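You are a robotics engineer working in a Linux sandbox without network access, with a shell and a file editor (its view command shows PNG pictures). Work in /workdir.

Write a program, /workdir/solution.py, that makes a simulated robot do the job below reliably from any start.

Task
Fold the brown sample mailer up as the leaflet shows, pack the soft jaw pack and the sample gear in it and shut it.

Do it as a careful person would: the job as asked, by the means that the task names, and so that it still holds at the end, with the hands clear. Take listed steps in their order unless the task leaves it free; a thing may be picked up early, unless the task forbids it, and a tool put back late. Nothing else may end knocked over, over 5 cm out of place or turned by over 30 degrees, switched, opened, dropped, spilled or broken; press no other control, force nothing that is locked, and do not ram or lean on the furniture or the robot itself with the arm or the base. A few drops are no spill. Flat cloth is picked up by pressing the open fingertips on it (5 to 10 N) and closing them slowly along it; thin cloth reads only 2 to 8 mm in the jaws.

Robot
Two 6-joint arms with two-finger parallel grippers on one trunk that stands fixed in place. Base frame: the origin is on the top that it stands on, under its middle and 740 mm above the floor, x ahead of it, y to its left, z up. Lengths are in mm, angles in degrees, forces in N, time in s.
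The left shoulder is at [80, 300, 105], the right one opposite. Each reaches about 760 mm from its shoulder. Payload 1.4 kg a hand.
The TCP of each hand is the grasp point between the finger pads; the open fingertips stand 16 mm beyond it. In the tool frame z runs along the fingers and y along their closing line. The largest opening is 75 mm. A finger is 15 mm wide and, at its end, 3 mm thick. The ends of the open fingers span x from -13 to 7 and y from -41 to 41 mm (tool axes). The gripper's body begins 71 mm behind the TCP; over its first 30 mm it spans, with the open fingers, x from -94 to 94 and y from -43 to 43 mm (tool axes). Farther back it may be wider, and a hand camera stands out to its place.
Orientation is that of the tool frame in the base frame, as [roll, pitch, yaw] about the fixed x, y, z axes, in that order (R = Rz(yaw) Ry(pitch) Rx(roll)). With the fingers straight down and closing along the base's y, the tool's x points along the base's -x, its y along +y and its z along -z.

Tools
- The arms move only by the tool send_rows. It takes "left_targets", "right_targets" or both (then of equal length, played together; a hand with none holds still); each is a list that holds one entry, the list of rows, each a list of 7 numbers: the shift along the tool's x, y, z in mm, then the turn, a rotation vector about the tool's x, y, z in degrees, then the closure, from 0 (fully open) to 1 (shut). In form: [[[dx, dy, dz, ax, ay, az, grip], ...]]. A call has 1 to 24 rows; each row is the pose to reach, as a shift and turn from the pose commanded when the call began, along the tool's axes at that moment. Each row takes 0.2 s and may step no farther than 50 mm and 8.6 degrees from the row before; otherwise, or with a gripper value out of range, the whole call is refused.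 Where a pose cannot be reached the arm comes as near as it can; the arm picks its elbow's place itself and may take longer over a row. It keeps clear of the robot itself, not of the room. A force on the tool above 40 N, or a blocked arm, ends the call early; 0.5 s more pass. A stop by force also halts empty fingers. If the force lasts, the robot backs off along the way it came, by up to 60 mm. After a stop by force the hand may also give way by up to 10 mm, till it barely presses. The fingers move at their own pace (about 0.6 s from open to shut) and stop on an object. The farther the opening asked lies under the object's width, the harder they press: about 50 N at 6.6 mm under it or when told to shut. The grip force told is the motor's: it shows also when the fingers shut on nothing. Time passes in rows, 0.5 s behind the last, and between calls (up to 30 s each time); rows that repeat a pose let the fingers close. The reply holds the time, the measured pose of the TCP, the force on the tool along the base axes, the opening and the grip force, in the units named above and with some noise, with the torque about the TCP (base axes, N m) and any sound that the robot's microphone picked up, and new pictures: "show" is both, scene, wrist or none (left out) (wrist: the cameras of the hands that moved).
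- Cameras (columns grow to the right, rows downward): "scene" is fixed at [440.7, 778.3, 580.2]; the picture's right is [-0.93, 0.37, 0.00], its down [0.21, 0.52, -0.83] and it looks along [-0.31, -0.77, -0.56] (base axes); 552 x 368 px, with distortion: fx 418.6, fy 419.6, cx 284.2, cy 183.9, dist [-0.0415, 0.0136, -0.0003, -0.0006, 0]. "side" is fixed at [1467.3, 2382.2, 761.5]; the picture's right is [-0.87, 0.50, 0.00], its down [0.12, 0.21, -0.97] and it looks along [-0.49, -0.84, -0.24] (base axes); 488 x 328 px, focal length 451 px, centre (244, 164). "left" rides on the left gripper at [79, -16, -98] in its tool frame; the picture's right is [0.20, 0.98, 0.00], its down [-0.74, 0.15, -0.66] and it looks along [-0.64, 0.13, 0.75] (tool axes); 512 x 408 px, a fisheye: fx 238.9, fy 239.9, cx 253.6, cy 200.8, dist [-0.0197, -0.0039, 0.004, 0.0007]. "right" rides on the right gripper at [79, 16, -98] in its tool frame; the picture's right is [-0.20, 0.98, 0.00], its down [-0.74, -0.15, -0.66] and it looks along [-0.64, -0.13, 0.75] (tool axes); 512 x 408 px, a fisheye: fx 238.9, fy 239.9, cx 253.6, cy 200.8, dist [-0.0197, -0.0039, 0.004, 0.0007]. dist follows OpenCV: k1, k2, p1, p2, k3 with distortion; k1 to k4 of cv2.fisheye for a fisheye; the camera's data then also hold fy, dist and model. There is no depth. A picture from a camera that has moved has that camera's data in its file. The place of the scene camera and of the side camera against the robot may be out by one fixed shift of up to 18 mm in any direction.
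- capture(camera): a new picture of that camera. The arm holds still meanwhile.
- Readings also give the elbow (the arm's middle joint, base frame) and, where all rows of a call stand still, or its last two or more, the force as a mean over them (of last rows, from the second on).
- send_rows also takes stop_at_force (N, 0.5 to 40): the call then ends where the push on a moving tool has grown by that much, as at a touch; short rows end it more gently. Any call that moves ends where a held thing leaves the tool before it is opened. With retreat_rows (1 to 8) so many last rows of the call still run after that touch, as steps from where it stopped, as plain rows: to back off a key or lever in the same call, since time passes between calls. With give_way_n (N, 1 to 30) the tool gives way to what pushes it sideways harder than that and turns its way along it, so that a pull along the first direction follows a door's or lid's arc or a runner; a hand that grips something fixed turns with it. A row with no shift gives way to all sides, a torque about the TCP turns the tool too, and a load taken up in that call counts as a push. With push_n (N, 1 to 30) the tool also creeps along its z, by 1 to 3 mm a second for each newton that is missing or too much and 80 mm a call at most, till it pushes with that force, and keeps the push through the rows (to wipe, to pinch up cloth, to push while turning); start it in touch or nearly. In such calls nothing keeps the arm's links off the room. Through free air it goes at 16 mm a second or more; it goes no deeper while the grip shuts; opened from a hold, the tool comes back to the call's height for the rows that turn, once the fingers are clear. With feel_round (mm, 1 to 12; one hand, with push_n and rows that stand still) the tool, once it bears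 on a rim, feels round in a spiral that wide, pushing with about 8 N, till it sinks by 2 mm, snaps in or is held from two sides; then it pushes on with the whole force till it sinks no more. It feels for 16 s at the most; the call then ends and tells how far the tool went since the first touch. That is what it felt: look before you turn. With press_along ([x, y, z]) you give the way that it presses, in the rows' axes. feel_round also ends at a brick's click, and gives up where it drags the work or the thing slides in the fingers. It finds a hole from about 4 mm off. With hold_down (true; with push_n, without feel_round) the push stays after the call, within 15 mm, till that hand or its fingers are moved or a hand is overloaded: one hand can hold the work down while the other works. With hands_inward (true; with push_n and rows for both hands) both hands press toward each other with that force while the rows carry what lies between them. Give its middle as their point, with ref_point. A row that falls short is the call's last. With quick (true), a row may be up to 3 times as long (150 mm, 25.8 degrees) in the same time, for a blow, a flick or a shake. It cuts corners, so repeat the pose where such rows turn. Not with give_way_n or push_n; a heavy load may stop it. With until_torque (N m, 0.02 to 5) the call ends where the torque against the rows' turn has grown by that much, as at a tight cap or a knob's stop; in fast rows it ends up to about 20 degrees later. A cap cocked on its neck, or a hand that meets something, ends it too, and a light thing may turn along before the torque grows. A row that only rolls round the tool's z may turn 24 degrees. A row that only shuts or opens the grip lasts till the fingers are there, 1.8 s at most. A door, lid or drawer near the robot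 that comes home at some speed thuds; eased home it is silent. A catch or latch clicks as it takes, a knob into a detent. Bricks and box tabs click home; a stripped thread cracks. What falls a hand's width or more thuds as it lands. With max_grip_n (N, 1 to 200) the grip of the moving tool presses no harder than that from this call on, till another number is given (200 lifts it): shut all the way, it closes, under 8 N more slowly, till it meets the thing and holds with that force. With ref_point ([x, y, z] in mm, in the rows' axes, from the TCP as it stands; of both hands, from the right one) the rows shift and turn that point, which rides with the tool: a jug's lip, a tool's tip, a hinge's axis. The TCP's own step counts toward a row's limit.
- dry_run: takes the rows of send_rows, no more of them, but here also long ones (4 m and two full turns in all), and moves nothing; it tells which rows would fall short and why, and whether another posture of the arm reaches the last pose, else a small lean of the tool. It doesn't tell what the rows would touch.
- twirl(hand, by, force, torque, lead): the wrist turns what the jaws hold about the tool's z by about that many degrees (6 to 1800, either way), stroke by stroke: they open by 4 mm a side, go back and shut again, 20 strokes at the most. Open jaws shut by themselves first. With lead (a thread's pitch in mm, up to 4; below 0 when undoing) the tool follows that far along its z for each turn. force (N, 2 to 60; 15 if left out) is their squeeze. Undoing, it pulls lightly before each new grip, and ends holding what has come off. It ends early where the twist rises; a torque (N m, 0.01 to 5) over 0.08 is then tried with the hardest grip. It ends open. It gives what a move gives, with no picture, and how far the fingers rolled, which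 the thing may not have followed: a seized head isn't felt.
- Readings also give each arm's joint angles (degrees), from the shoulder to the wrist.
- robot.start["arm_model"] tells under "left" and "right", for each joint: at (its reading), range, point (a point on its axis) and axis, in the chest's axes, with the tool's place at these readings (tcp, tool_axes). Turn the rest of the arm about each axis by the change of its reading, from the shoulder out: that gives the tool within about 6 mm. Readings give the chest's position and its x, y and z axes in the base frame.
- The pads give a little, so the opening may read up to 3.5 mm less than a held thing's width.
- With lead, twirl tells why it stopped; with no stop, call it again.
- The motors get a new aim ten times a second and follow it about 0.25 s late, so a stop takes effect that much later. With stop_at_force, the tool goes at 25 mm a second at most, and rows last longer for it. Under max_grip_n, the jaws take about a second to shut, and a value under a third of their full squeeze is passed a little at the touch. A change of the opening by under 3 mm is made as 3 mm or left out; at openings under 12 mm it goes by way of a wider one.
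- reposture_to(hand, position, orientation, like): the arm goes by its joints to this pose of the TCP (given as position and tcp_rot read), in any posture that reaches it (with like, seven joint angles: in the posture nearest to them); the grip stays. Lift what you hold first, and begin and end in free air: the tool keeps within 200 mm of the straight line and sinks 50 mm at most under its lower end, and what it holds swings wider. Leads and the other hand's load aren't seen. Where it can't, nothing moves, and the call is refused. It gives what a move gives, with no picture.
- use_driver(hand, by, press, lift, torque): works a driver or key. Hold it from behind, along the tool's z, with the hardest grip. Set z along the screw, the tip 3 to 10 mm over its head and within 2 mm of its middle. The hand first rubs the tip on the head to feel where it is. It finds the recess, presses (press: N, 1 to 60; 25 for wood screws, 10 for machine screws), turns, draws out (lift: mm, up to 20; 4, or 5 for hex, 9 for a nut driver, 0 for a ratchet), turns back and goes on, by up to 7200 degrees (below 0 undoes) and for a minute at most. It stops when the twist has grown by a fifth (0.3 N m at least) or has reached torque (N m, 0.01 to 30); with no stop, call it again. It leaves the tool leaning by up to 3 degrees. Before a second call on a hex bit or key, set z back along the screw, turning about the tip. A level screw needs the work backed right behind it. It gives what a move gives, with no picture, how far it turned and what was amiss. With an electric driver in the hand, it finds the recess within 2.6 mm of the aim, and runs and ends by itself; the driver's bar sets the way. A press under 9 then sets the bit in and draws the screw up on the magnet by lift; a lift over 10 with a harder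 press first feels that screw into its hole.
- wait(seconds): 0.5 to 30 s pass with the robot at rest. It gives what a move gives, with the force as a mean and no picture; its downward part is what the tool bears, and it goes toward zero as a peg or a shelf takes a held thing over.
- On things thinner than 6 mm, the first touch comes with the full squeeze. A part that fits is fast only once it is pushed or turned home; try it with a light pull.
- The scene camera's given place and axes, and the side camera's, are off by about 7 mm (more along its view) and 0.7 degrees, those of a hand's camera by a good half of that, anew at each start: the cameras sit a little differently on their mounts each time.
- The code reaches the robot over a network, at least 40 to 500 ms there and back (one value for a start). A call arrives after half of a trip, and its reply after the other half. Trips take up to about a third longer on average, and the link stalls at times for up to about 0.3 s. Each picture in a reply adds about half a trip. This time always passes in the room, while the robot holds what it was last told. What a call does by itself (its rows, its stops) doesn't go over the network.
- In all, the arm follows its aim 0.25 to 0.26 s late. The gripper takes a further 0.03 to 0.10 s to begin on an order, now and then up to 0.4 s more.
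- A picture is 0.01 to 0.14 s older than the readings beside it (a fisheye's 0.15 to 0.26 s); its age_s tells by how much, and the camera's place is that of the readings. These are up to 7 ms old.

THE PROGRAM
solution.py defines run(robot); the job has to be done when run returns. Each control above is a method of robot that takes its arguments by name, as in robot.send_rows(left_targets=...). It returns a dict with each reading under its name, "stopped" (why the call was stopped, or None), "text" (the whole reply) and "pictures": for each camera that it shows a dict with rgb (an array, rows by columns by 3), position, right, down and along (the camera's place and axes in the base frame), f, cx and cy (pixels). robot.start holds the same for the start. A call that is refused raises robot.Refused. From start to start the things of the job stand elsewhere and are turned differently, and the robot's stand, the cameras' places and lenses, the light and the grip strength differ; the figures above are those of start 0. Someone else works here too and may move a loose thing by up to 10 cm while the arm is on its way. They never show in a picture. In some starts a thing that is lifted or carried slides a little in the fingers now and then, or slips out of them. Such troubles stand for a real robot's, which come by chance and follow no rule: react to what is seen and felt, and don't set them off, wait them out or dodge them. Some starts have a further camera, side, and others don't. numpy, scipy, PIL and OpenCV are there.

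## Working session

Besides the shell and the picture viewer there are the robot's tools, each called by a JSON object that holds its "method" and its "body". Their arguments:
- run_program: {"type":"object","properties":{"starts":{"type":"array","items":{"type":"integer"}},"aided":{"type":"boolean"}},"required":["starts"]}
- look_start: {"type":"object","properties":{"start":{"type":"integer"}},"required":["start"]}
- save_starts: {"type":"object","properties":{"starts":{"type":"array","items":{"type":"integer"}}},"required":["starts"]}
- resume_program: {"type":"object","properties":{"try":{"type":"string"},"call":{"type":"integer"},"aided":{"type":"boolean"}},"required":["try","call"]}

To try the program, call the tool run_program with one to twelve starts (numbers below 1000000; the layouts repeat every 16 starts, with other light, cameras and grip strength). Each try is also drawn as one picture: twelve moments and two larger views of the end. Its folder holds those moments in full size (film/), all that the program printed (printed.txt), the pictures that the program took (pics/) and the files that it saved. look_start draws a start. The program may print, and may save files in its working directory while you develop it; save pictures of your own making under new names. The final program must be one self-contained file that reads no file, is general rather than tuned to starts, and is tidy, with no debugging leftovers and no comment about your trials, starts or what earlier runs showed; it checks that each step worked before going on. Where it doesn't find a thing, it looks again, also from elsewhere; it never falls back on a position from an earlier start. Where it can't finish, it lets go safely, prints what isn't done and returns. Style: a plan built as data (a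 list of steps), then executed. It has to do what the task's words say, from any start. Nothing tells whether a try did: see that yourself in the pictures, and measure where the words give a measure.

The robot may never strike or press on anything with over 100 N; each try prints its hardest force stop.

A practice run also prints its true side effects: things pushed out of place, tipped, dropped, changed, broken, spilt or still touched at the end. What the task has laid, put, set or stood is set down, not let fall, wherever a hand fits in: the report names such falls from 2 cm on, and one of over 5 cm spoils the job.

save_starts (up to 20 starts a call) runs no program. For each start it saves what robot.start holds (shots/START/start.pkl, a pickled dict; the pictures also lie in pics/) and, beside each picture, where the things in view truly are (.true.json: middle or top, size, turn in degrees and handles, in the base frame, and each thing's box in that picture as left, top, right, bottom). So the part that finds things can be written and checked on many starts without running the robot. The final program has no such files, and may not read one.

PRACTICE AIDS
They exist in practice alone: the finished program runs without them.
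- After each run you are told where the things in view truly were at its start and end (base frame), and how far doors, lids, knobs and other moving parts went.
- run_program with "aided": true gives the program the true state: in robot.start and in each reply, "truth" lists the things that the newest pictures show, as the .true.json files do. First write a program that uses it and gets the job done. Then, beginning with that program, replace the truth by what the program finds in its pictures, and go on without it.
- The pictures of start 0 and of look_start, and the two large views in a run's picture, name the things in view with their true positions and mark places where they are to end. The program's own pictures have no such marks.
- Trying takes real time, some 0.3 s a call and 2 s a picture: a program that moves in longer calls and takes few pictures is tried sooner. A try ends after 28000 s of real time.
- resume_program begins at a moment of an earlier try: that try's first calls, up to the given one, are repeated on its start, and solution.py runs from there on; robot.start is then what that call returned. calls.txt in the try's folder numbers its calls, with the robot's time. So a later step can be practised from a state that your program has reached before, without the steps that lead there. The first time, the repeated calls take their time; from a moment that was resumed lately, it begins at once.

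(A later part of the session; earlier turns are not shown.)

View /workdir/pics/m.png

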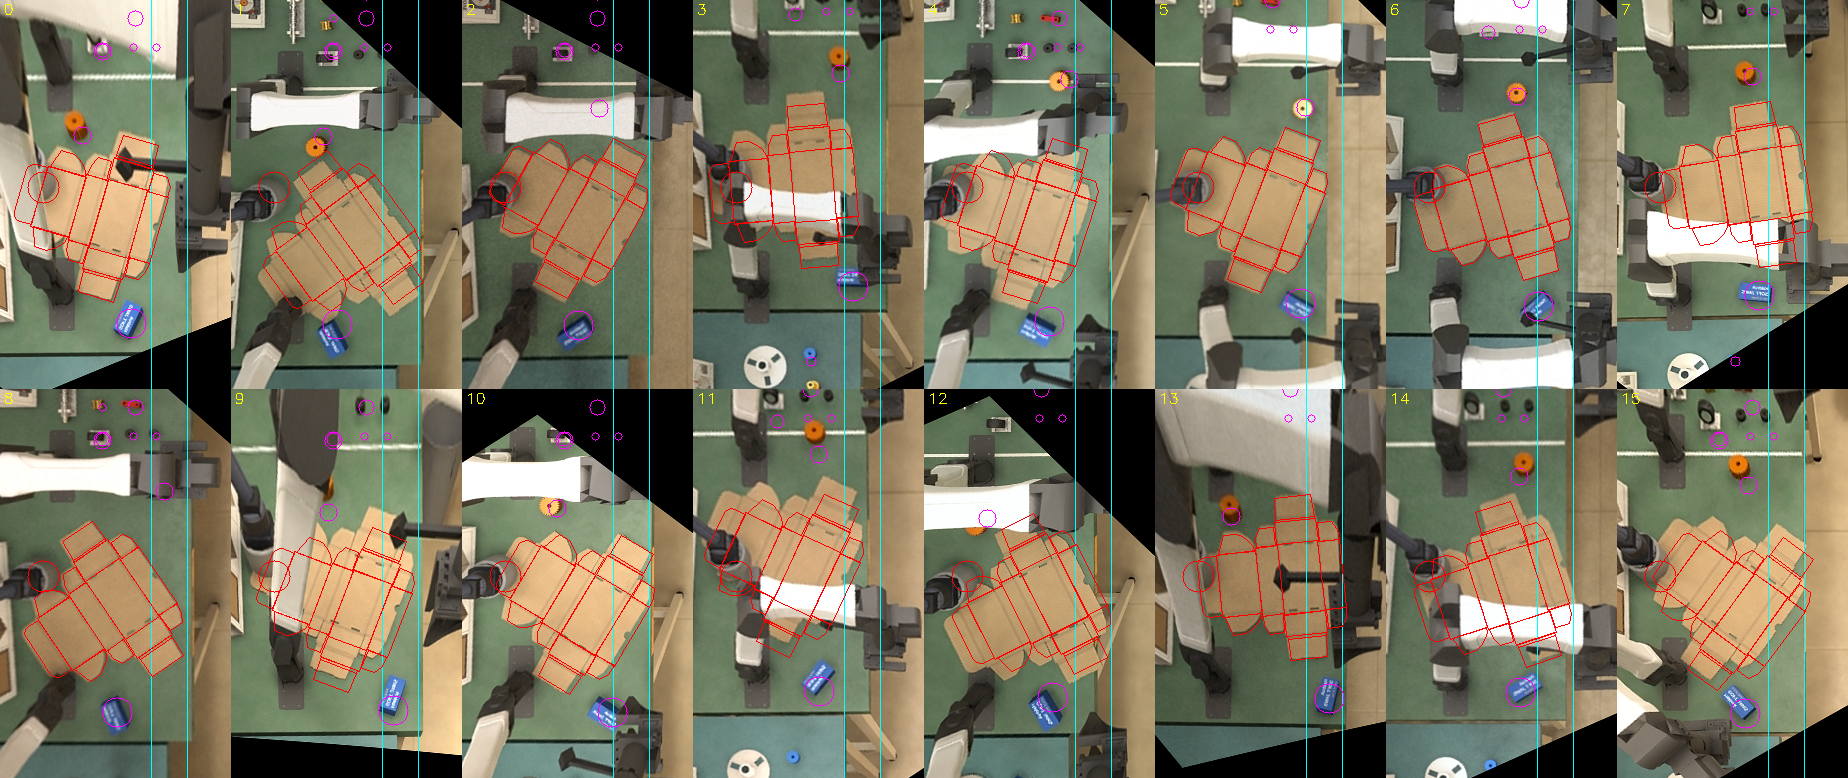

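```bash
cd /workdir; ls src tools runs; wc -l src/*.py tools/*; cat src/kin.py src/cam.py src/model.py
```

```text
runs:
002_start0
003_start12
004_start12
005_start12
006_start12
007_start3
008_start12
008_start3
008_start5
008_start7
009_start3
010_start3
011_start3
012_start3
013_start3
014_start3
015_start3
cal.pkl
cal2.pkl

src:
belief.py
cam.py
dbg.py
dev.py
e1.py
e2.py
e3.py
e4.py
e5.py
e6.py
e7.py
kin.py
model.py
prim.py
rig.py
track.py
track_old.py

tools:
common.py
geom.py
mk.sh
mock.py
mont.py
plan.py
show.py
   86 src/belief.py
   56 src/cam.py
   85 src/dbg.py
  141 src/dev.py
   28 src/e1.py
   27 src/e2.py
   34 src/e3.py
   30 src/e4.py
   21 src/e5.py
   30 src/e6.py
   27 src/e7.py
   72 src/kin.py
   85 src/model.py
   39 src/prim.py
  142 src/rig.py
  132 src/track.py
  139 src/track_old.py
   29 tools/common.py
   27 tools/geom.py
    5 tools/mk.sh
   42 tools/mock.py
   15 tools/mont.py
    8 tools/plan.py
   22 tools/show.py
 1322 total
import numpy as np
from scipy.spatial.transform import Rotation as Rot

SIDES = ("left", "right")
SIGN = {"left": 1.0, "right": -1.0}


def rot(axis, deg):
    axis = np.asarray(axis, float)
    return Rot.from_rotvec(axis / np.linalg.norm(axis) * np.radians(deg)).as_matrix()


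def pose(R=np.eye(3), p=(0, 0, 0)):
    T = np.eye(4)
    T[:3, :3], T[:3, 3] = R, p
    return T


def rpy(R):
    return Rot.from_matrix(R[:3, :3]).as_euler("xyz", degrees=True)


def from_rpy(p, angles):
    return pose(Rot.from_euler("xyz", angles, degrees=True).as_matrix(), p)


X, Y, Z = np.eye(3)
LO = np.array([-148, -88, 2, -88, 2, -118.0])
HI = np.array([173, 118, 175, 88, 178, 118.0])


def fk(side, q, links=False):
    s = SIGN[side]
    T = pose(rot(Z, -s * q[0]), (60, 300 * s, 105)) @ pose(rot(Y, q[1]), (20, 0, 0))
    P = [T]
    T = T @ pose(rot(Y, q[2]), (0, 0, 264)); P.append(T)
    T = T @ pose(rot(Y, q[3]), (-60, 0, 245)); P.append(T)
    T = T @ pose(rot(X, -s * (q[4] - 90)), (0, 0, 74)); P.append(T)
    T = T @ pose(rot(Z, -s * q[5])); P.append(T)
    T = T @ pose(p=(44, 0, 166.3))
    return (T, P) if links else T


def ik(side, T):
    s = SIGN[side]
    W = T[:3, 3] - T[:3, :3] @ (44, 0, 166.3) - (60, 300 * s, 105)
    yaw = np.degrees(np.arctan2(W[1], W[0]))
    R = rot(Z, -yaw) @ T[:3, :3]
    pitch = np.degrees(np.arctan2(R[0, 2], R[2, 2])) % 360
    swing = -np.degrees(np.arcsin(R[1, 2]))
    Q = (rot(Y, pitch) @ rot(X, swing)).T @ R
    roll = np.degrees(np.arctan2(Q[1, 0], Q[0, 0]))
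    r = np.hypot(W[0], W[1]) - 20 - 74 * np.sin(np.radians(pitch))
    h = W[2] - 74 * np.cos(np.radians(pitch))
    a, b = 264.0, np.hypot(245, 60)
    c = (r * r + h * h - a * a - b * b) / (2 * a * b)
    if abs(c) > 1:
        return None
    bend = np.arccos(c)
    q2 = np.degrees(np.arctan2(r, h) - np.arctan2(b * np.sin(bend), a + b * np.cos(bend)))
    q3 = np.degrees(bend + np.arctan2(60, 245))
    return np.array([-s * yaw, q2, q3, pitch - q2 - q3, 90 - s * swing, -s * roll])


def jacobian(side, q, p=None):
    """Shift (mm) and turn (rad) of the point p (the TCP if None) per radian of each joint."""
    s = SIGN[side]
    T, P = fk(side, q, True)
    p = T[:3, 3] if p is None else p
    axes = [-s * Z, P[0][:3, 1], P[1][:3, 1], P[2][:3, 1], -s * P[3][:3, 0], -s * P[4][:3, 2]]
    points = [np.array([60, 300 * s, 0])] + [F[:3, 3] for F in P]
    return np.array([np.r_[np.cross(a, p - o), a] for a, o in zip(axes, points)]).T
import cv2


class Cam:
    """A picture with its lens and its place (T: camera frame in the base frame)."""

    def __init__(self, pic):
        self.rgb = np.asarray(pic["rgb"])
        R = np.c_[pic["right"], pic["down"], pic["along"]]
        u, _, vt = np.linalg.svd(R)
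        self.T = pose(u @ vt, pic["position"])
        self.f = np.array([pic["f"], pic.get("fy", pic["f"])], float)
        self.c = np.array([pic["cx"], pic["cy"]], float)
        self.k = np.zeros(5)
        k = np.asarray(pic.get("dist", []), float)
        self.k[:len(k)] = k
        self.fisheye = pic.get("model") == "fisheye"
        self.h, self.w = self.rgb.shape[:2]

    def pixel(self, P):
        """Pixels of points given in the camera's frame."""
        k = self.k
        if self.fisheye:
            r = np.maximum(np.hypot(P[..., 0], P[..., 1]), 1e-9)
            t = np.arctan2(r, P[..., 2])
            t2 = np.minimum(t * t, 2.5)
            xy = P[..., :2] * (t * (1 + t2 * (k[0] + t2 * (k[1] + t2 * (k[2] + t2 * k[3])))) / r)[..., None]
        else:
            z = np.maximum(P[..., 2], 1e-3)
            x, y = P[..., 0] / z, P[..., 1] / z
            r2 = np.minimum(x * x + y * y, 2.0)
            g = 1 + r2 * (k[0] + r2 * (k[1] + r2 * k[4]))
            xy = np.stack([x * g + 2 * k[2] * x * y + k[3] * (r2 + 2 * x * x), y * g + k[2] * (r2 + 2 * y * y) + 2 * k[3] * x * y], -1)
        return xy * self.f + self.c

    def project(self, P, T=None):
        T = self.T if T is None else T
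        return self.pixel((np.asarray(P, float) - T[:3, 3]) @ T[:3, :3])

    def ray(self, uv):
        """Unit rays in the camera's frame."""
        want = (np.asarray(uv, float) - self.c) / self.f
        xy = want.copy()
        for _ in range(8):
            if self.fisheye:
                t = np.maximum(np.linalg.norm(xy, axis=-1, keepdims=True), 1e-9)
                P = np.concatenate([xy * np.sin(t) / t, np.cos(t)], -1)
            else:
                P = np.concatenate([xy, np.ones_like(xy[..., :1])], -1)
            xy = xy + want - (self.pixel(P) - self.c) / self.f
        return P / np.linalg.norm(P, axis=-1, keepdims=True)

    def on_level(self, uv, z, T=None):
        T = self.T if T is None else T
        d = self.ray(uv) @ T[:3, :3].T
        return T[:3, 3] + d * ((z - T[2, 3]) / d[..., 2:])
CARD = 3.0


def build_panels():
    """name: (parent, a point of the crease, the way out from it, outline on the flat blank)."""
    def whole(half):
        return half + [(x, -y) for x, y in reversed(half)]

    panels = {
        "base": (None, (0, 0), (1, 0), [(57, -98.3), (57, 98.3), (-57, 98.3), (-57, -98.3)]),
        "front": ("base", (57, 0), (1, 0), whole([(57, 95), (118, 95)])),
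        "back": ("base", (-57, 0), (-1, 0), whole([(-57, 95), (-118.5, 95)])),
        "lid": ("back", (-118.5, 0), (-1, 0), whole([(-118.5, 87), (-228, 87)])),
        "tuck": ("lid", (-228, 0), (-1, 0), whole([(-228, 82.7), (-261.7, 82.5), (-271.5, 79.8), (-280.2, 70.9), (-283, 61)])),
    }
    ear = [(60.4, 95), (60.8, 145.8), (62, 147.7), (99.9, 147.7), (114.1, 122.7), (115.8, 95)]
    wing = [(-120.9, 87), (-123.6, 101), (-133.6, 115.1), (-150.9, 129.4), (-167.1, 139.2), (-203.1, 139.2), (-221.8, 87)]
    for side, s in SIGN.items():
        def put(name, parent, y, outline):
            panels[f"{side} {name}"] = (parent, (0, s * y), (0, s), [(a, s * b) for a, b in outline])

        put("outer", "base", 98.3, [(57.6, 98.3), (58, 159.5), (-58, 159.5), (-57.6, 98.3)])
        put("top", f"{side} outer", 159.5, [(54, 159.5), (54, 166.3), (-54, 166.3), (-54, 159.5)])
        put("inner", f"{side} top", 166.3, [(54, 166.3), (51.1, 225.7), (-51.1, 225.7), (-54, 166.3)])
        put("front ear", "front", 95, ear)
        put("back ear", "back", 95, [(-a, b) for a, b in ear])
        put("wing", "lid", 87, wing)
    return {k: (p, np.array([*h, CARD / 2]), np.array([*u, 0.0]), np.array(o, float)) for k, (p, h, u, o) in panels.items()}


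PANELS = build_panels()
NAMES = list(PANELS)


def folded(angles):
    """For each panel, what takes its points on the flat blank to their place in the mailer's frame."""
    out = {}
    for name, (parent, hinge, way, _) in PANELS.items():
        if parent is None:
            out[name] = np.eye(4)
        elif not angles.get(name):
            out[name] = out[parent]
        else:
            R = rot(np.cross(way, Z), angles[name])
            out[name] = out[parent] @ pose(R, hinge - R @ hinge)
    return out


def depth_inside(outline, xy):
    """How far points lie inside a convex outline (below 0 outside)."""
    d = np.roll(outline, -1, 0) - outline
    n = np.c_[-d[:, 1], d[:, 0]] / np.linalg.norm(d, axis=1)[:, None]
    n *= np.sign(((outline.mean(0) - outline) * n).sum(1))[:, None]
    return (xy @ n.T - (outline * n).sum(1)).min(-1)


def build_edges(step=3.0):
    """Points on the cut edges of the blank: panel number, place, outward normal."""
    rows = []

    def add(i, a, b, inner):
        length = np.linalg.norm(b - a)
        n = np.array([b[1] - a[1], a[0] - b[0]]) / length
        n *= np.sign((a - inner) @ n)
        for t in np.arange(2.0, length - 1.5, step):
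            rows.append((i, *(a + (b - a) * t / length), *n))

    for i, (name, (parent, _, _, outline)) in enumerate(PANELS.items()):
        for a, b in zip(outline, outline[1:]) if parent else ():
            add(i, a, b, outline.mean(0))
    for sx in (1, -1):
        for sy in (1, -1):
            slot = np.array([(18, 89.6), (18, 94.3), (42, 94.3), (42, 89.6), (18, 89.6)]) * (sx, sy)
            for a, b in zip(slot, slot[1:]):
                add(0, a, b, a + b - slot[:4].mean(0))
    rows = np.array(rows)
    index, xy, normal = rows[:, 0].astype(int), rows[:, 1:3], rows[:, 3:]
    joined = np.any([depth_inside(p[3], xy + 0.8 * normal) > 0 for p in PANELS.values()], 0) & (index > 0)
    notch = (xy[:, 0] > 110) & (abs(xy[:, 1]) < 12)
    tab = (abs(xy[:, 1]) > 225) & (abs(abs(xy[:, 0]) - 30) < 12)
    keep = ~(joined | notch | tab)
    return index[keep], xy[keep], normal[keep]


EDGE_PANEL, EDGE_XY, EDGE_NORMAL = build_edges()
```

```bash
cd /workdir; cat src/track.py src/belief.py
```

```text
from scipy.ndimage import map_coordinates
from scipy.optimize import least_squares


def moved(T, p):
    return np.asarray(p, float) @ T[:3, :3].T + T[:3, 3]


def nudge(T, x):
    """T shifted by x[:3] (mm) and turned by x[3:] (degrees) in its own axes."""
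    return T @ pose(Rot.from_rotvec(np.radians(x[3:6])).as_matrix(), x[:3])


def difference(A, B):
    """The nudge that takes A to B."""
    D = np.linalg.inv(A) @ B
    return np.r_[D[:3, 3], np.degrees(Rot.from_matrix(D[:3, :3]).as_rotvec())]


def sample(image, uv, outside=0.0):
    return map_coordinates(image, [uv[..., 1], uv[..., 0]], order=1, cval=outside)


class View(Cam):
    """A picture made ready for finding the card's edges in it."""

    def __init__(self, pic):
        super().__init__(pic)
        rgb = cv2.GaussianBlur(self.rgb.astype(np.float32), (0, 0), 0.6)
        value = rgb.max(2)
        rgb *= 210 / np.percentile(value, 90)
        self.brown = rgb[..., 0] - 0.5 * rgb[..., 1]
        dark = (rgb.max(2) < 88).astype(np.uint8)
        dark = cv2.morphologyEx(dark, cv2.MORPH_OPEN, np.ones((5, 5), np.uint8))
        self.blind = cv2.dilate(dark, np.ones((7, 7), np.uint8)).astype(np.float32)


def edge_points(frames, eye, pick=slice(None), faces=None):
    """The cut edges of the folded card on the faces that the eye sees: places, outward normals, faces."""
    F = np.array([frames[n] for n in NAMES])[EDGE_PANEL[pick]]
    if faces is None:
        faces = np.where(((eye - F[:, :3, 3]) * F[:, :3, 2]).sum(1) > CARD / 2, CARD, 0.0)
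    P = np.einsum("nij,nj->ni", F[:, :3, :3], np.c_[EDGE_XY[pick], faces]) + F[:, :3, 3]
    return P, np.einsum("nij,nj->ni", F[:, :3, :2], EDGE_NORMAL[pick]), faces


def hits(frames, eye, P):
    """Where the rays from the eye through P meet each panel, as a share of the way to P, and how deep in it."""
    share, depth = [], []
    for name in NAMES:
        back = np.linalg.inv(frames[name])
        e, p = moved(back, eye), moved(back, P)
        t = (e[2] - CARD / 2) / np.where(abs(e[2] - p[:, 2]) < 1e-6, 1e-6, e[2] - p[:, 2])
        share.append(t)
        depth.append(np.where(t > 0, depth_inside(PANELS[name][3], e[:2] + t[:, None] * (p[:, :2] - e[:2])), -99))
    return np.array(share), np.array(depth)


def match_edges(view, T, angles, reach):
    """Seeks each visible edge across its course; T is the camera in the mailer's frame."""
    frames, eye = folded(angles), T[:3, 3]
    P, N, faces = edge_points(frames, eye)
    normals = np.array([frames[n][:3, 2] for n in NAMES])[EDGE_PANEL]
    uv = view.project(P, T)
    along = view.project(P + np.cross(N, normals), T) - uv
    n = np.c_[along[:, 1], -along[:, 0]] / np.maximum(np.linalg.norm(along, axis=1), 1e-6)[:, None]
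    out = ((view.project(P + N, T) - uv) * n).sum(1)
    n *= np.sign(out)[:, None]
    share, depth = hits(frames, eye, P)
    other = np.arange(len(NAMES))[:, None] != EDGE_PANEL
    far = np.linalg.norm(P - eye, axis=1)
    hidden = (other & (depth > -1) & ((1 - share) * far > 5)).any(0)
    backed = (other & (depth > 1) & (share > 0.99)).any(0)
    seen = ~hidden & (abs(out) > 0.12) & (sample(view.blind, uv, 1.0) < 0.01)
    steps = np.arange(-reach - 2, reach + 2.01, 0.5)
    line = uv[:, None] + n[:, None] * steps[:, None]
    profile = sample(view.brown, line)
    slope = profile[:, :-4] - profile[:, 4:]
    slope = np.where(backed[:, None], 2.5 * abs(slope), slope)
    slope[sample(view.blind, line, 1.0)[:, 2:-2] > 0.01] = 0
    j = (np.minimum(slope, 30 + 0.3 * slope) * (1 - 0.3 * (steps[2:-2] / reach) ** 2))[:, 1:-1].argmax(1) + 1
    a, b, c = (slope[np.arange(len(j)), j + k] for k in (-1, 0, 1))
    offset = steps[2:-2][j] + 0.5 * np.clip(0.5 * (a - c) / np.minimum(a - 2 * b + c, -1e-6), -1, 1)
    found = seen & (b > 18) & (a > 0) & (c > 0)
    return dict(seen=seen, found=found, at=uv + n * offset[:, None], normal=n, offset=offset, faces=faces, backed=backed)


def fit_card(view, state, cov, reaches):
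    """Fits what state(x) gives, the camera in the mailer's frame and the folds, to the picture's edges."""
    x, prior = np.zeros(len(cov)), np.linalg.inv(cov)
    for reach in reaches:
        m = match_edges(view, *state(x), reach)
        ok = m["found"]

        def miss(x):
            T, angles = state(x)
            P = edge_points(folded(angles), None, ok, m["faces"][ok])[0]
            return ((view.project(P, T) - m["at"][ok]) * m["normal"][ok]).sum(1)

        soft, r = reach / 5, miss(x)
        J = np.array([(miss(x + 0.01 * e) - r) / 0.01 for e in np.eye(len(x))]).T
        for _ in range(5):
            w = 1 / (1 + (r / soft) ** 2) / (3 * soft) ** 2
            H = J.T @ (J * w[:, None]) + prior
            x = x - np.linalg.solve(H, J.T @ (w * r) + prior @ x)
            r = miss(x)
    m = match_edges(view, *state(x), 2.5)
    good = m["found"] & (abs(m["offset"]) < 1.2)
    return dict(x=x, cov=np.linalg.inv(H), good=good, seen=m["seen"], score=good.sum() / max(m["seen"].sum(), 1), match=m)


def find_fingertips(view, mount, width):
    """Pixels of the two open fingertips; mount is the camera in the tool's frame."""
    grey = view.rgb.astype(np.float32).max(2)
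    found = []
    for s in (1, -1):
        tip, root = view.project([(6, s * (width / 2 + 1.2), 15.5), (6, s * (width / 2 + 3), 0)], mount)
        way = (tip - root) / np.linalg.norm(tip - root)
        grid = np.stack(np.meshgrid(np.arange(-32, 32, 0.25), np.arange(-45, 28, 0.25)), -1)
        uv = tip + grid[..., :1] * (way[1], -way[0]) + grid[..., 1:] * way
        patch = sample(grey, uv)
        level = (np.percentile(patch[:40], 12) + np.median(patch[-120:])) / 2
        count, labels, stats, _ = cv2.connectedComponentsWithStats((patch < level).astype(np.uint8))
        if count < 2:
            return None
        finger = labels == 1 + stats[1:, cv2.CC_STAT_AREA].argmax()
        last = np.nonzero(finger.any(1))[0].max()
        if not finger[0].any() or not 40 < last < len(patch) - 8:
            return None
        middle = int(round(np.nonzero(finger[last - 10:last + 1])[1].mean()))
        found.append(uv[last, middle])
    return np.array(found)
FOLDS = NAMES[1:]
TIP = pose(p=(1.5, 0, 16))
inv = np.linalg.inv


def slopes(f, x, h=0.01):
    y = f(x)
    return np.array([(f(x + h * e) - y) / h for e in np.eye(len(x))]).T


class Belief:
    """A Kalman filter over each arm's hidden errors, the mailer's place and the angles of its folds."""

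    JOINTS = {"left": slice(0, 6), "right": slice(18, 24)}
    STAND = {"left": slice(6, 12), "right": slice(24, 30)}
    MOUNT = {"left": slice(12, 18), "right": slice(30, 36)}
    PLACE, ANGLES = slice(36, 39), slice(39, None)

    def __init__(self, mounts):
        arm = [1, 0.5, 0.7, 2.5, 1.5, 1.7, 3, 3, 2, 0.2, 0.4, 0.5, 4, 4, 6, 0.4, 0.4, 0.4]
        self.P = np.diag(np.r_[arm, arm, 10, 10, 3, np.full(len(FOLDS), 0.2)] ** 2)
        self.x = np.zeros(len(self.P))
        for s in SIDES:
            self.x[self.STAND[s]] = (0, 0, -1.5, 0, -0.7, 0)
        self.mounts = mounts

    def mailer(self, x=None):
        place = (self.x if x is None else x)[self.PLACE]
        return pose(rot(Z, place[2]), (place[0], place[1], 0))

    def angles(self):
        return dict(zip(FOLDS, self.x[self.ANGLES]))

    def tool(self, s, q, x=None):
        """Where the tool truly is when the joints read q."""
        x = self.x if x is None else x
        return nudge(np.eye(4), x[self.STAND[s]]) @ fk(s, q + x[self.JOINTS[s]])

    def joints(self, s, T):
        """What the joints read when the tool truly is at T."""
        q = ik(s, inv(nudge(np.eye(4), self.x[self.STAND[s]])) @ T)
        return None if q is None else q - self.x[self.JOINTS[s]]

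    def mount(self, s, x=None):
        return nudge(self.mounts[s], (self.x if x is None else x)[self.MOUNT[s]])

    def eye(self, s, q, x=None):
        """The hand's camera in the mailer's frame."""
        return inv(self.mailer(x)) @ self.tool(s, q, x) @ self.mount(s, x)

    def measure(self, f, value, doubt):
        H = slopes(f, self.x)
        K = self.P @ H.T @ inv(H @ self.P @ H.T + np.diag(np.full(len(H), doubt) ** 2))
        self.x = self.x + K @ (value - f(self.x))
        self.P = self.P - K @ H @ self.P

    def see_fingertips(self, s, view, pixels, width):
        tips = [(6, k * (width / 2 + 1.2), 15.5) for k in (1, -1)]
        self.measure(lambda x: view.project(tips, self.mount(s, x)).ravel(), pixels.ravel(), 0.4)

    def shake(self, mm, deg):
        """The mailer may have slid."""
        self.P[self.PLACE, self.PLACE] += np.diag([mm, mm, deg]) ** 2

    def expect(self, name, angle, doubt):
        i = self.ANGLES.start + FOLDS.index(name)
        self.x[i], self.P[i], self.P[:, i] = angle, 0, 0
        self.P[i, i] = doubt ** 2

    def fit(self, s, q, view):
        """Fits a picture of the mailer; accept() takes the result in."""
        T, angles = self.eye(s, q), self.x[self.ANGLES]
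        H = slopes(lambda x: np.r_[difference(T, self.eye(s, q, x)), x[self.ANGLES]], self.x)
        S = H @ self.P @ H.T + np.diag(np.r_[[0.6] * 3, [0.25] * 3, [0.3] * len(FOLDS)] ** 2)
        spread = 1.5 * np.sqrt(np.trace(S[:3, :3])) + 4 * np.sqrt(np.trace(S[3:6, 3:6]))
        reaches = [r for r in (20, 12) if r < 2.5 * spread] + [7, 4, 2.5]

        def state(d):
            return nudge(T, d), dict(zip(FOLDS, angles + d[6:]))

        fit = fit_card(view, state, S, reaches)
        K = self.P @ H.T @ inv(S)
        return dict(fit, state=state(fit["x"]), mean=self.x + K @ fit["x"], spread=self.P - K @ (S - fit["cov"]) @ K.T)

    def accept(self, fit):
        self.x, self.P = fit["mean"], fit["spread"]
```

```bash
cd /workdir; cat src/rig.py src/dbg.py src/prim.py src/e7.py
```

```text
from collections import namedtuple

STIFFNESS = np.array([80, 80, 80, 10, 10, 10.0])
FRICTION = np.array([0.2, 0.4, 0.4, 0.3, 0.3, 0.35])

# In the mailer's frame: the pose of the point between the fingertips, the opening, the force (N) and the torque (N m) to press with.
Aim = namedtuple("Aim", "T width load", defaults=[np.zeros((2, 3))])


class Trouble(Exception):
    pass


def between(A, B, t):
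    turn = Rot.from_matrix(A[:3, :3].T @ B[:3, :3]).as_rotvec()
    return pose(A[:3, :3] @ Rot.from_rotvec(turn * t).as_matrix(), A[:3, 3] + (B[:3, 3] - A[:3, 3]) * t)


def apart(A, B):
    d = difference(A, B)
    return np.linalg.norm(d[:3]), np.linalg.norm(d[3:])


def hand(p, yaw, ahead=0.0, aside=0.0):
    """Fingertips at p, the camera looking along yaw; the fingers lean ahead, then to their left."""
    return pose(rot(Z, yaw) @ rot(X, aside) @ rot(Y, 180 - ahead), p)


def pressing(aim, force, at=None):
    """The aim with a further force, which acts at a point or else between the fingertips."""
    lever = np.zeros(3) if at is None else np.asarray(at) - aim.T[:3, 3]
    return aim._replace(load=aim.load + [force, np.cross(lever, force) / 1000])


def shifted(aim, by):
    return aim._replace(T=pose(p=by) @ aim.T)


class Rig:
    """Moves the fingertips to true places in the mailer's frame, and keeps the belief up to date."""

    def __init__(self, robot):
        self.robot, self.last = robot, dict(robot.start)
        self.belief = Belief({s: inv(self.reading(s)) @ Cam(robot.start["pictures"][s]).T for s in SIDES})
        self.width = {s: self.last[s + "_gripper_width"] for s in SIDES}
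        self.sent, self.goal, self.load, self.drag = {}, {}, {}, {}
        for s in SIDES:
            self.reset(s)

    def call(self, name, **args):
        reply = getattr(self.robot, name)(**args)
        self.last.update(reply)
        return reply

    def reading(self, s):
        return from_rpy(self.last[s + "_position"], self.last[s + "_tcp_rot"])

    def joints(self, s):
        return ik(s, self.reading(s))

    def tips(self, s):
        """Where the point between the fingertips is now, in the mailer's frame."""
        return inv(self.belief.mailer()) @ self.belief.tool(s, self.joints(s)) @ TIP

    def reset(self, s):
        """Makes the pose that the arm is in its commanded pose."""
        self.sent[s], self.goal[s] = self.reading(s), self.joints(s)
        self.load[s], self.drag[s] = np.zeros((2, 3)), np.zeros(6)
        self.call("reposture_to", hand=s, position=self.sent[s][:3, 3].tolist(), orientation=rpy(self.sent[s]).tolist())

    def solve(self, s, T):
        q = self.belief.joints(s, self.belief.mailer() @ T @ inv(TIP))
        if q is None or (q < LO).any() or (q > HI).any():
            raise Trouble(f"the {s} hand cannot reach {T[:3, 3].round()} {q}")
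        return q

    def aim(self, s):
        M = self.belief.mailer()
        return Aim(inv(M) @ self.belief.tool(s, self.goal[s]) @ TIP, self.width[s], self.load[s] @ M[:3, :3])

    def move(self, paths, mm=25, deg=6, by_joints=False, **options):
        """Plays a list of aims for each hand, in step with each other, at so many mm and degrees a row."""
        rows = {s: [] for s in paths}
        here = {s: self.aim(s) for s in paths}
        for k in range(max(len(p) for p in paths.values())):
            there = {s: p[min(k, len(p) - 1)] for s, p in paths.items()}
            spans = np.array([apart(here[s].T, there[s].T) for s in paths]) / (mm, deg)
            pushes = [np.linalg.norm(here[s].load - there[s].load) / 5 for s in paths]
            count = int(np.ceil(max(spans.max() * (1.3 if by_joints else 1), *pushes, 0.5)))
            for s in paths:
                a, b = here[s], there[s]
                qa, qb = self.solve(s, a.T), self.solve(s, b.T)
                for t in np.arange(1, count + 1) / count:
                    q = qa + (qb - qa) * t if by_joints else self.solve(s, between(a.T, b.T, t))
                    load = (a.load + (b.load - a.load) * t) @ self.belief.mailer()[:3, :3].T
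                    rows[s].append((self.command(s, q, load), b.width))
            here = there
        return self.send(rows, **options)

    def command(self, s, q, load):
        """The pose to command so that the soft joints come to q while the fingertips press with that load."""
        self.drag[s] = np.clip(self.drag[s] + (q - self.goal[s]) / 0.5, -1, 1)
        self.goal[s], self.load[s] = q, load
        torque = jacobian(s, q, (fk(s, q) @ TIP)[:3, 3]).T @ np.r_[load[0] / 1000, load[1]]
        return fk(s, np.clip(q + np.degrees(torque / STIFFNESS) + FRICTION * self.drag[s], LO + 0.5, HI - 0.5))

    def send(self, rows, **options):
        steps, before = {s: [] for s in rows}, dict(self.sent)
        for k in range(len(next(iter(rows.values())))):
            count = int(np.ceil(max(max(np.divide(apart(before[s], rows[s][k][0]), (140, 25) if options.get("quick") else (48, 8.4))) for s in rows) + 1e-6))
            for s in rows:
                T, width = rows[s][k]
                steps[s] += [(between(before[s], T, t), width) for t in np.arange(1, count + 1) / count]
                before[s] = T
        for k in range(0, len(next(iter(steps.values()))), 24):
            targets = {}
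            for s, part in steps.items():
                part = part[k:k + 24]
                targets[s + "_targets"] = [[[*difference(self.sent[s], T).tolist(), float(np.clip(1 - w / 75, 0, 1))] for T, w in part]]
                self.sent[s], self.width[s] = part[-1]
            reply = self.call("send_rows", **targets, **options)
            if reply["stopped"] or "out of reach" in reply["text"]:
                for s in rows:
                    self.reset(s)
                raise Trouble(reply["stopped"] or [line for line in reply["text"].split("\n") if "out of reach" in line][0])

    def grip(self, s, width, rows=2, **options):
        self.send({s: [(self.sent[s], width)] * rows}, **options)

    def picture(self, s):
        return View(self.call("capture", camera=s)["pictures"][s])

    def look(self, s, fingertips=False):
        view, width = self.picture(s), self.last[s + "_gripper_width"]
        if fingertips:
            pixels = find_fingertips(view, self.belief.mount(s), width)
            if pixels is not None:
                self.belief.see_fingertips(s, view, pixels, width)
        fit = self.belief.fit(s, self.joints(s), view)
        if fit["score"] > 0.4:
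            self.belief.accept(fit)
        return fit
import pickle, copy, os
np.set_printoptions(precision=1, suppress=True, linewidth=200)
LOG = []
MARKS = {}
TRUE = {}
SWAP = {"left": "right", "right": "left"}


def my_name(n):
    n = n.replace("brown sample mailer", "").strip()
    if not n: return "M"
    w = [SWAP.get(x, x) for x in n.split() if x != "wall"]
    if "wing" in w: w = [x for x in w if x != "lid"]
    if "tuck" in w: w = ["tuck"]
    return " ".join(w)


def short(n):
    return n if " " not in n else "".join(w[0] for w in n.split())


class Probe(Rig):
    tag = ""

    def call(self, name, **args):
        reply = Rig.call(self, name, **args)
        self.n = getattr(self, "n", 0) + 1
        self.truth(reply)
        LOG.append(dict(n=self.n, tag=self.tag, name=name, d={k: v for k, v in reply.items() if k != "arm_model"}, x=self.belief.x.copy(),
                        P=self.belief.P.copy() if reply.get("pictures") else None, sent=dict(self.sent), goal=dict(self.goal), mounts=self.belief.mounts))
        return reply

    def truth(self, reply):
        t = reply.get("truth") or []
        if isinstance(t, dict): t = t.get("things", t)
        if reply.get("pictures"):
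            self.fresh = {my_name(x["name"]): x for x in t}
            TRUE.update(self.fresh)

    def folds(self, least=1.0):
        F = getattr(self, "fresh", {})
        m = F.get("M")
        return (f"M{m['centre']} {m['yaw'] - 90} t{m['tilt']} " if m else "") + " ".join(f"{short(n)}={F[n]['now']:.0f}" for n in FOLDS if n in F and abs(F[n]["now"]) >= least)

    def cheat(self):
        for n in FOLDS:
            if n in self.fresh: self.belief.expect(n, self.fresh[n]["now"], 0.7)

    def say(self, tag, s=None):
        o = f"{self.n} {self.last['time']:.0f}s {tag}: "
        if s:
            T = self.tips(s); A = self.aim(s).T
            o += f"{s[0]} tip{T[:3, 3]} err{T[:3, 3] - A[:3, 3]} w{self.last[s + '_gripper_width']} gf{self.last[s + '_grasp_force']} F{np.array(self.last[s + '_contact_force']) @ self.belief.mailer()[:3, :3]} Q{(100 * np.array(self.last[s + '_torque']) @ self.belief.mailer()[:3, :3]).round().astype(int)} "
        snd = [l for l in self.last["text"].split("\n") if "sound" in l or "click" in l]
        print(o + self.folds(), *snd)

    def save(self):
        pickle.dump(LOG, open("log.pkl", "wb"))
        pickle.dump(MARKS, open("marks.pkl", "wb"))

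    def mark(self, name):
        state = {k: v for k, v in self.__dict__.items() if k not in ("robot", "belief", "last")}
        MARKS[name] = copy.deepcopy((state, self.belief.__dict__, {k: v for k, v in self.last.items() if k != "pictures"}))
        print("mark", name, self.n)

    @classmethod
    def resume(cls, robot, run, name):
        import glob
        state, belief, last = pickle.load(open(glob.glob(f"/workdir/runs/{run}*/marks.pkl")[0], "rb"))[name]
        r = cls.__new__(cls)
        r.__dict__.update(state); r.robot, r.last = robot, last
        r.belief = Belief.__new__(Belief); r.belief.__dict__.update(belief)
        return r

    def begin(self):
        self.truth(self.robot.start)
        m = TRUE["M"]
        self.belief.x[Belief.PLACE] = (*m["centre"][:2], m["yaw"] - 90)

    def calibrate(self):
        for k, (x, y, z, yaw, ahead, aside) in enumerate([(30, 170, 90, 80, 15, 0), (80, 150, 70, 115, 20, 15), (-10, 160, 70, 55, 10, -20), (60, 150, 60, 90, 25, 0)]):
            self.move({s: [Aim(hand((x, g * y, z), -g * yaw, ahead, g * aside), 75)] for s, g in SIGN.items()}, mm=40, deg=8, by_joints=True)
            for s in SIDES:
                f = self.look(s, k in (0, 3))
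                if k == 3: print("cal", s, round(f["score"], 2), f["x"][:6])
def pinch(F, tilt, width, near, fn=0, ff=0, way=1, ask=None):
    """F: frame on the crease, x outward, z up. The near fingertip at (near, 3)."""
    T = hand((near, 0, 3), 90 * way, 0, -way * tilt)
    u = np.array([np.cos(np.radians(tilt)), 0, np.sin(np.radians(tilt))])
    T[:3, 3] += u * (width / 2 + 1.25)
    a = pressing(Aim(F @ T, width if ask is None else ask), (0, 0, -fn), moved(F, (near, 0, 3)))
    return pressing(a, F[:3, :3] @ np.cross(u, Y) * ff, moved(F, (near, 0, 3) + u * width))


def up(a, z):
    return shifted(a, (0, 0, z))


def lift(r, s, name, F, L, way, t, grip=9, fn=14, ff=3, deg=7.9, near=-6):
    w = L - near - 1.25
    r.move({s: [up(r.aim(s), 20), up(pinch(F, -3, 75, near, way=way), 50)]}, by_joints=True)
    r.belief.shake(3, 1); r.look(s)
    r.move({s: [up(pinch(F, -3, w + 7, near, way=way), 8)]}, mm=15, max_grip_n=grip)
    r.move({s: [pinch(F, -3, w + 7, near, way=way), pinch(F, -3, w + 7, near, 4, -3, way)]}, mm=5)
    r.move({s: [pinch(F, -3, w, near, 5, -3, way, ask=w - 15)] * 5 + [pinch(F, -3, w, near, fn, -1, way, ask=w - 15)]})
    r.say("pinched " + name, s)
    r.move({s: [pinch(F, t, w - t / 20, near, fn, ff, way, ask=w - 15)]}, deg=deg, mm=60)
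    r.picture(s); r.say(f"tilt {t}", s)
    r.move({s: [pinch(F, t, 75, near, 6, 0, way)] * 3})
    r.move({s: [up(pinch(F, t, 75, near, way=way), 5), up(pinch(F, t - 10, 75, near, way=way), 40), up(pinch(F, 5, 75, near, way=way), 70)]})
    r.picture(s); r.say("free"); r.cheat()


def park(r, s):
    r.move({s: [Aim(hand((110, 380 * SIGN[s], 90), -50 * SIGN[s], 10), 75)]}, by_joints=True)


def finger(T, k, width, shut=False):
    """The aim that puts the inner face's end of finger k (+1, -1 along the tool's y) at T."""
    return Aim(T @ pose(p=(0, -k * width / 2, 0)), width)


def cs(a):
    return np.array([np.cos(np.radians(a)), 0, np.sin(np.radians(a))])
def run(robot):
    r = Probe.resume(robot, "013", "lifted")
    try:
        H = Aim(hand((-45, 60, 3), -90, 30), 75); F = pose(p=(57, -55, 0))
        def P(a, f=0, R=None, over=10, n=4.5):
            p = np.interp(a, [60, 110], [60, 54]) * cs(a) + (0, 0, 1.5) + 1.5 * cs(a - 90); p[2] -= np.interp(a, [60, 110], [over, -2])
            A = finger(F @ hand(p, 90, 30), -1, 75)
            return pressing(A, f * cs(a + 90) - (f > 0) * np.interp(a, [20, 70], [n, 0]) * cs(a), moved(F, p))
        r.move({"left": [up(H, 40)], "right": [shifted(P(20), (15, 0, 50))]}, by_joints=True)
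        r.move({"left": [up(H, 5), H, pressing(H, (0, 0, -18))]}, mm=10)
        rest = 18
        for top, hold, extra in ((100, 0, 0), (100, 15, 0), (100, 0, 0), (150, 0, 0), (172, 0, 4), (175, 10, 8)):
            r.move({"right": [shifted(P(rest - 3), (15, 0, 40)), shifted(P(rest - 3), (12, 0, 0))]}, mm=20)
            r.move({"right": [P(rest, 0.1)] * 2 + [P(a, 1.5 + a / 45) for a in np.arange(rest, top, 10)] + [P(top, 1.5 + top / 45 + extra)]}, mm=10)
            if hold:
                r.picture("left"); r.say(f"top {top}", "right")
                r.call("wait", seconds=hold)
            r.picture("left"); r.say(f"top {top}", "right")
            r.move({"right": [P(a) for a in np.arange(top, top * .45 - 10, -12)]}, mm=20)
            r.move({"right": [shifted(r.aim("right"), (15, 0, 0)), shifted(r.aim("right"), (15, 0, 50))]})
            r.picture("left"); r.say("rest"); r.cheat()
            rest = r.fresh["front"]["now"]
            r.belief.shake(3, 1); f = r.look("right"); print(f["score"], r.belief.x[36:39])
        r.call("wait", seconds=20)
        r.picture("left"); r.say("later")
    finally:
        r.save()
```

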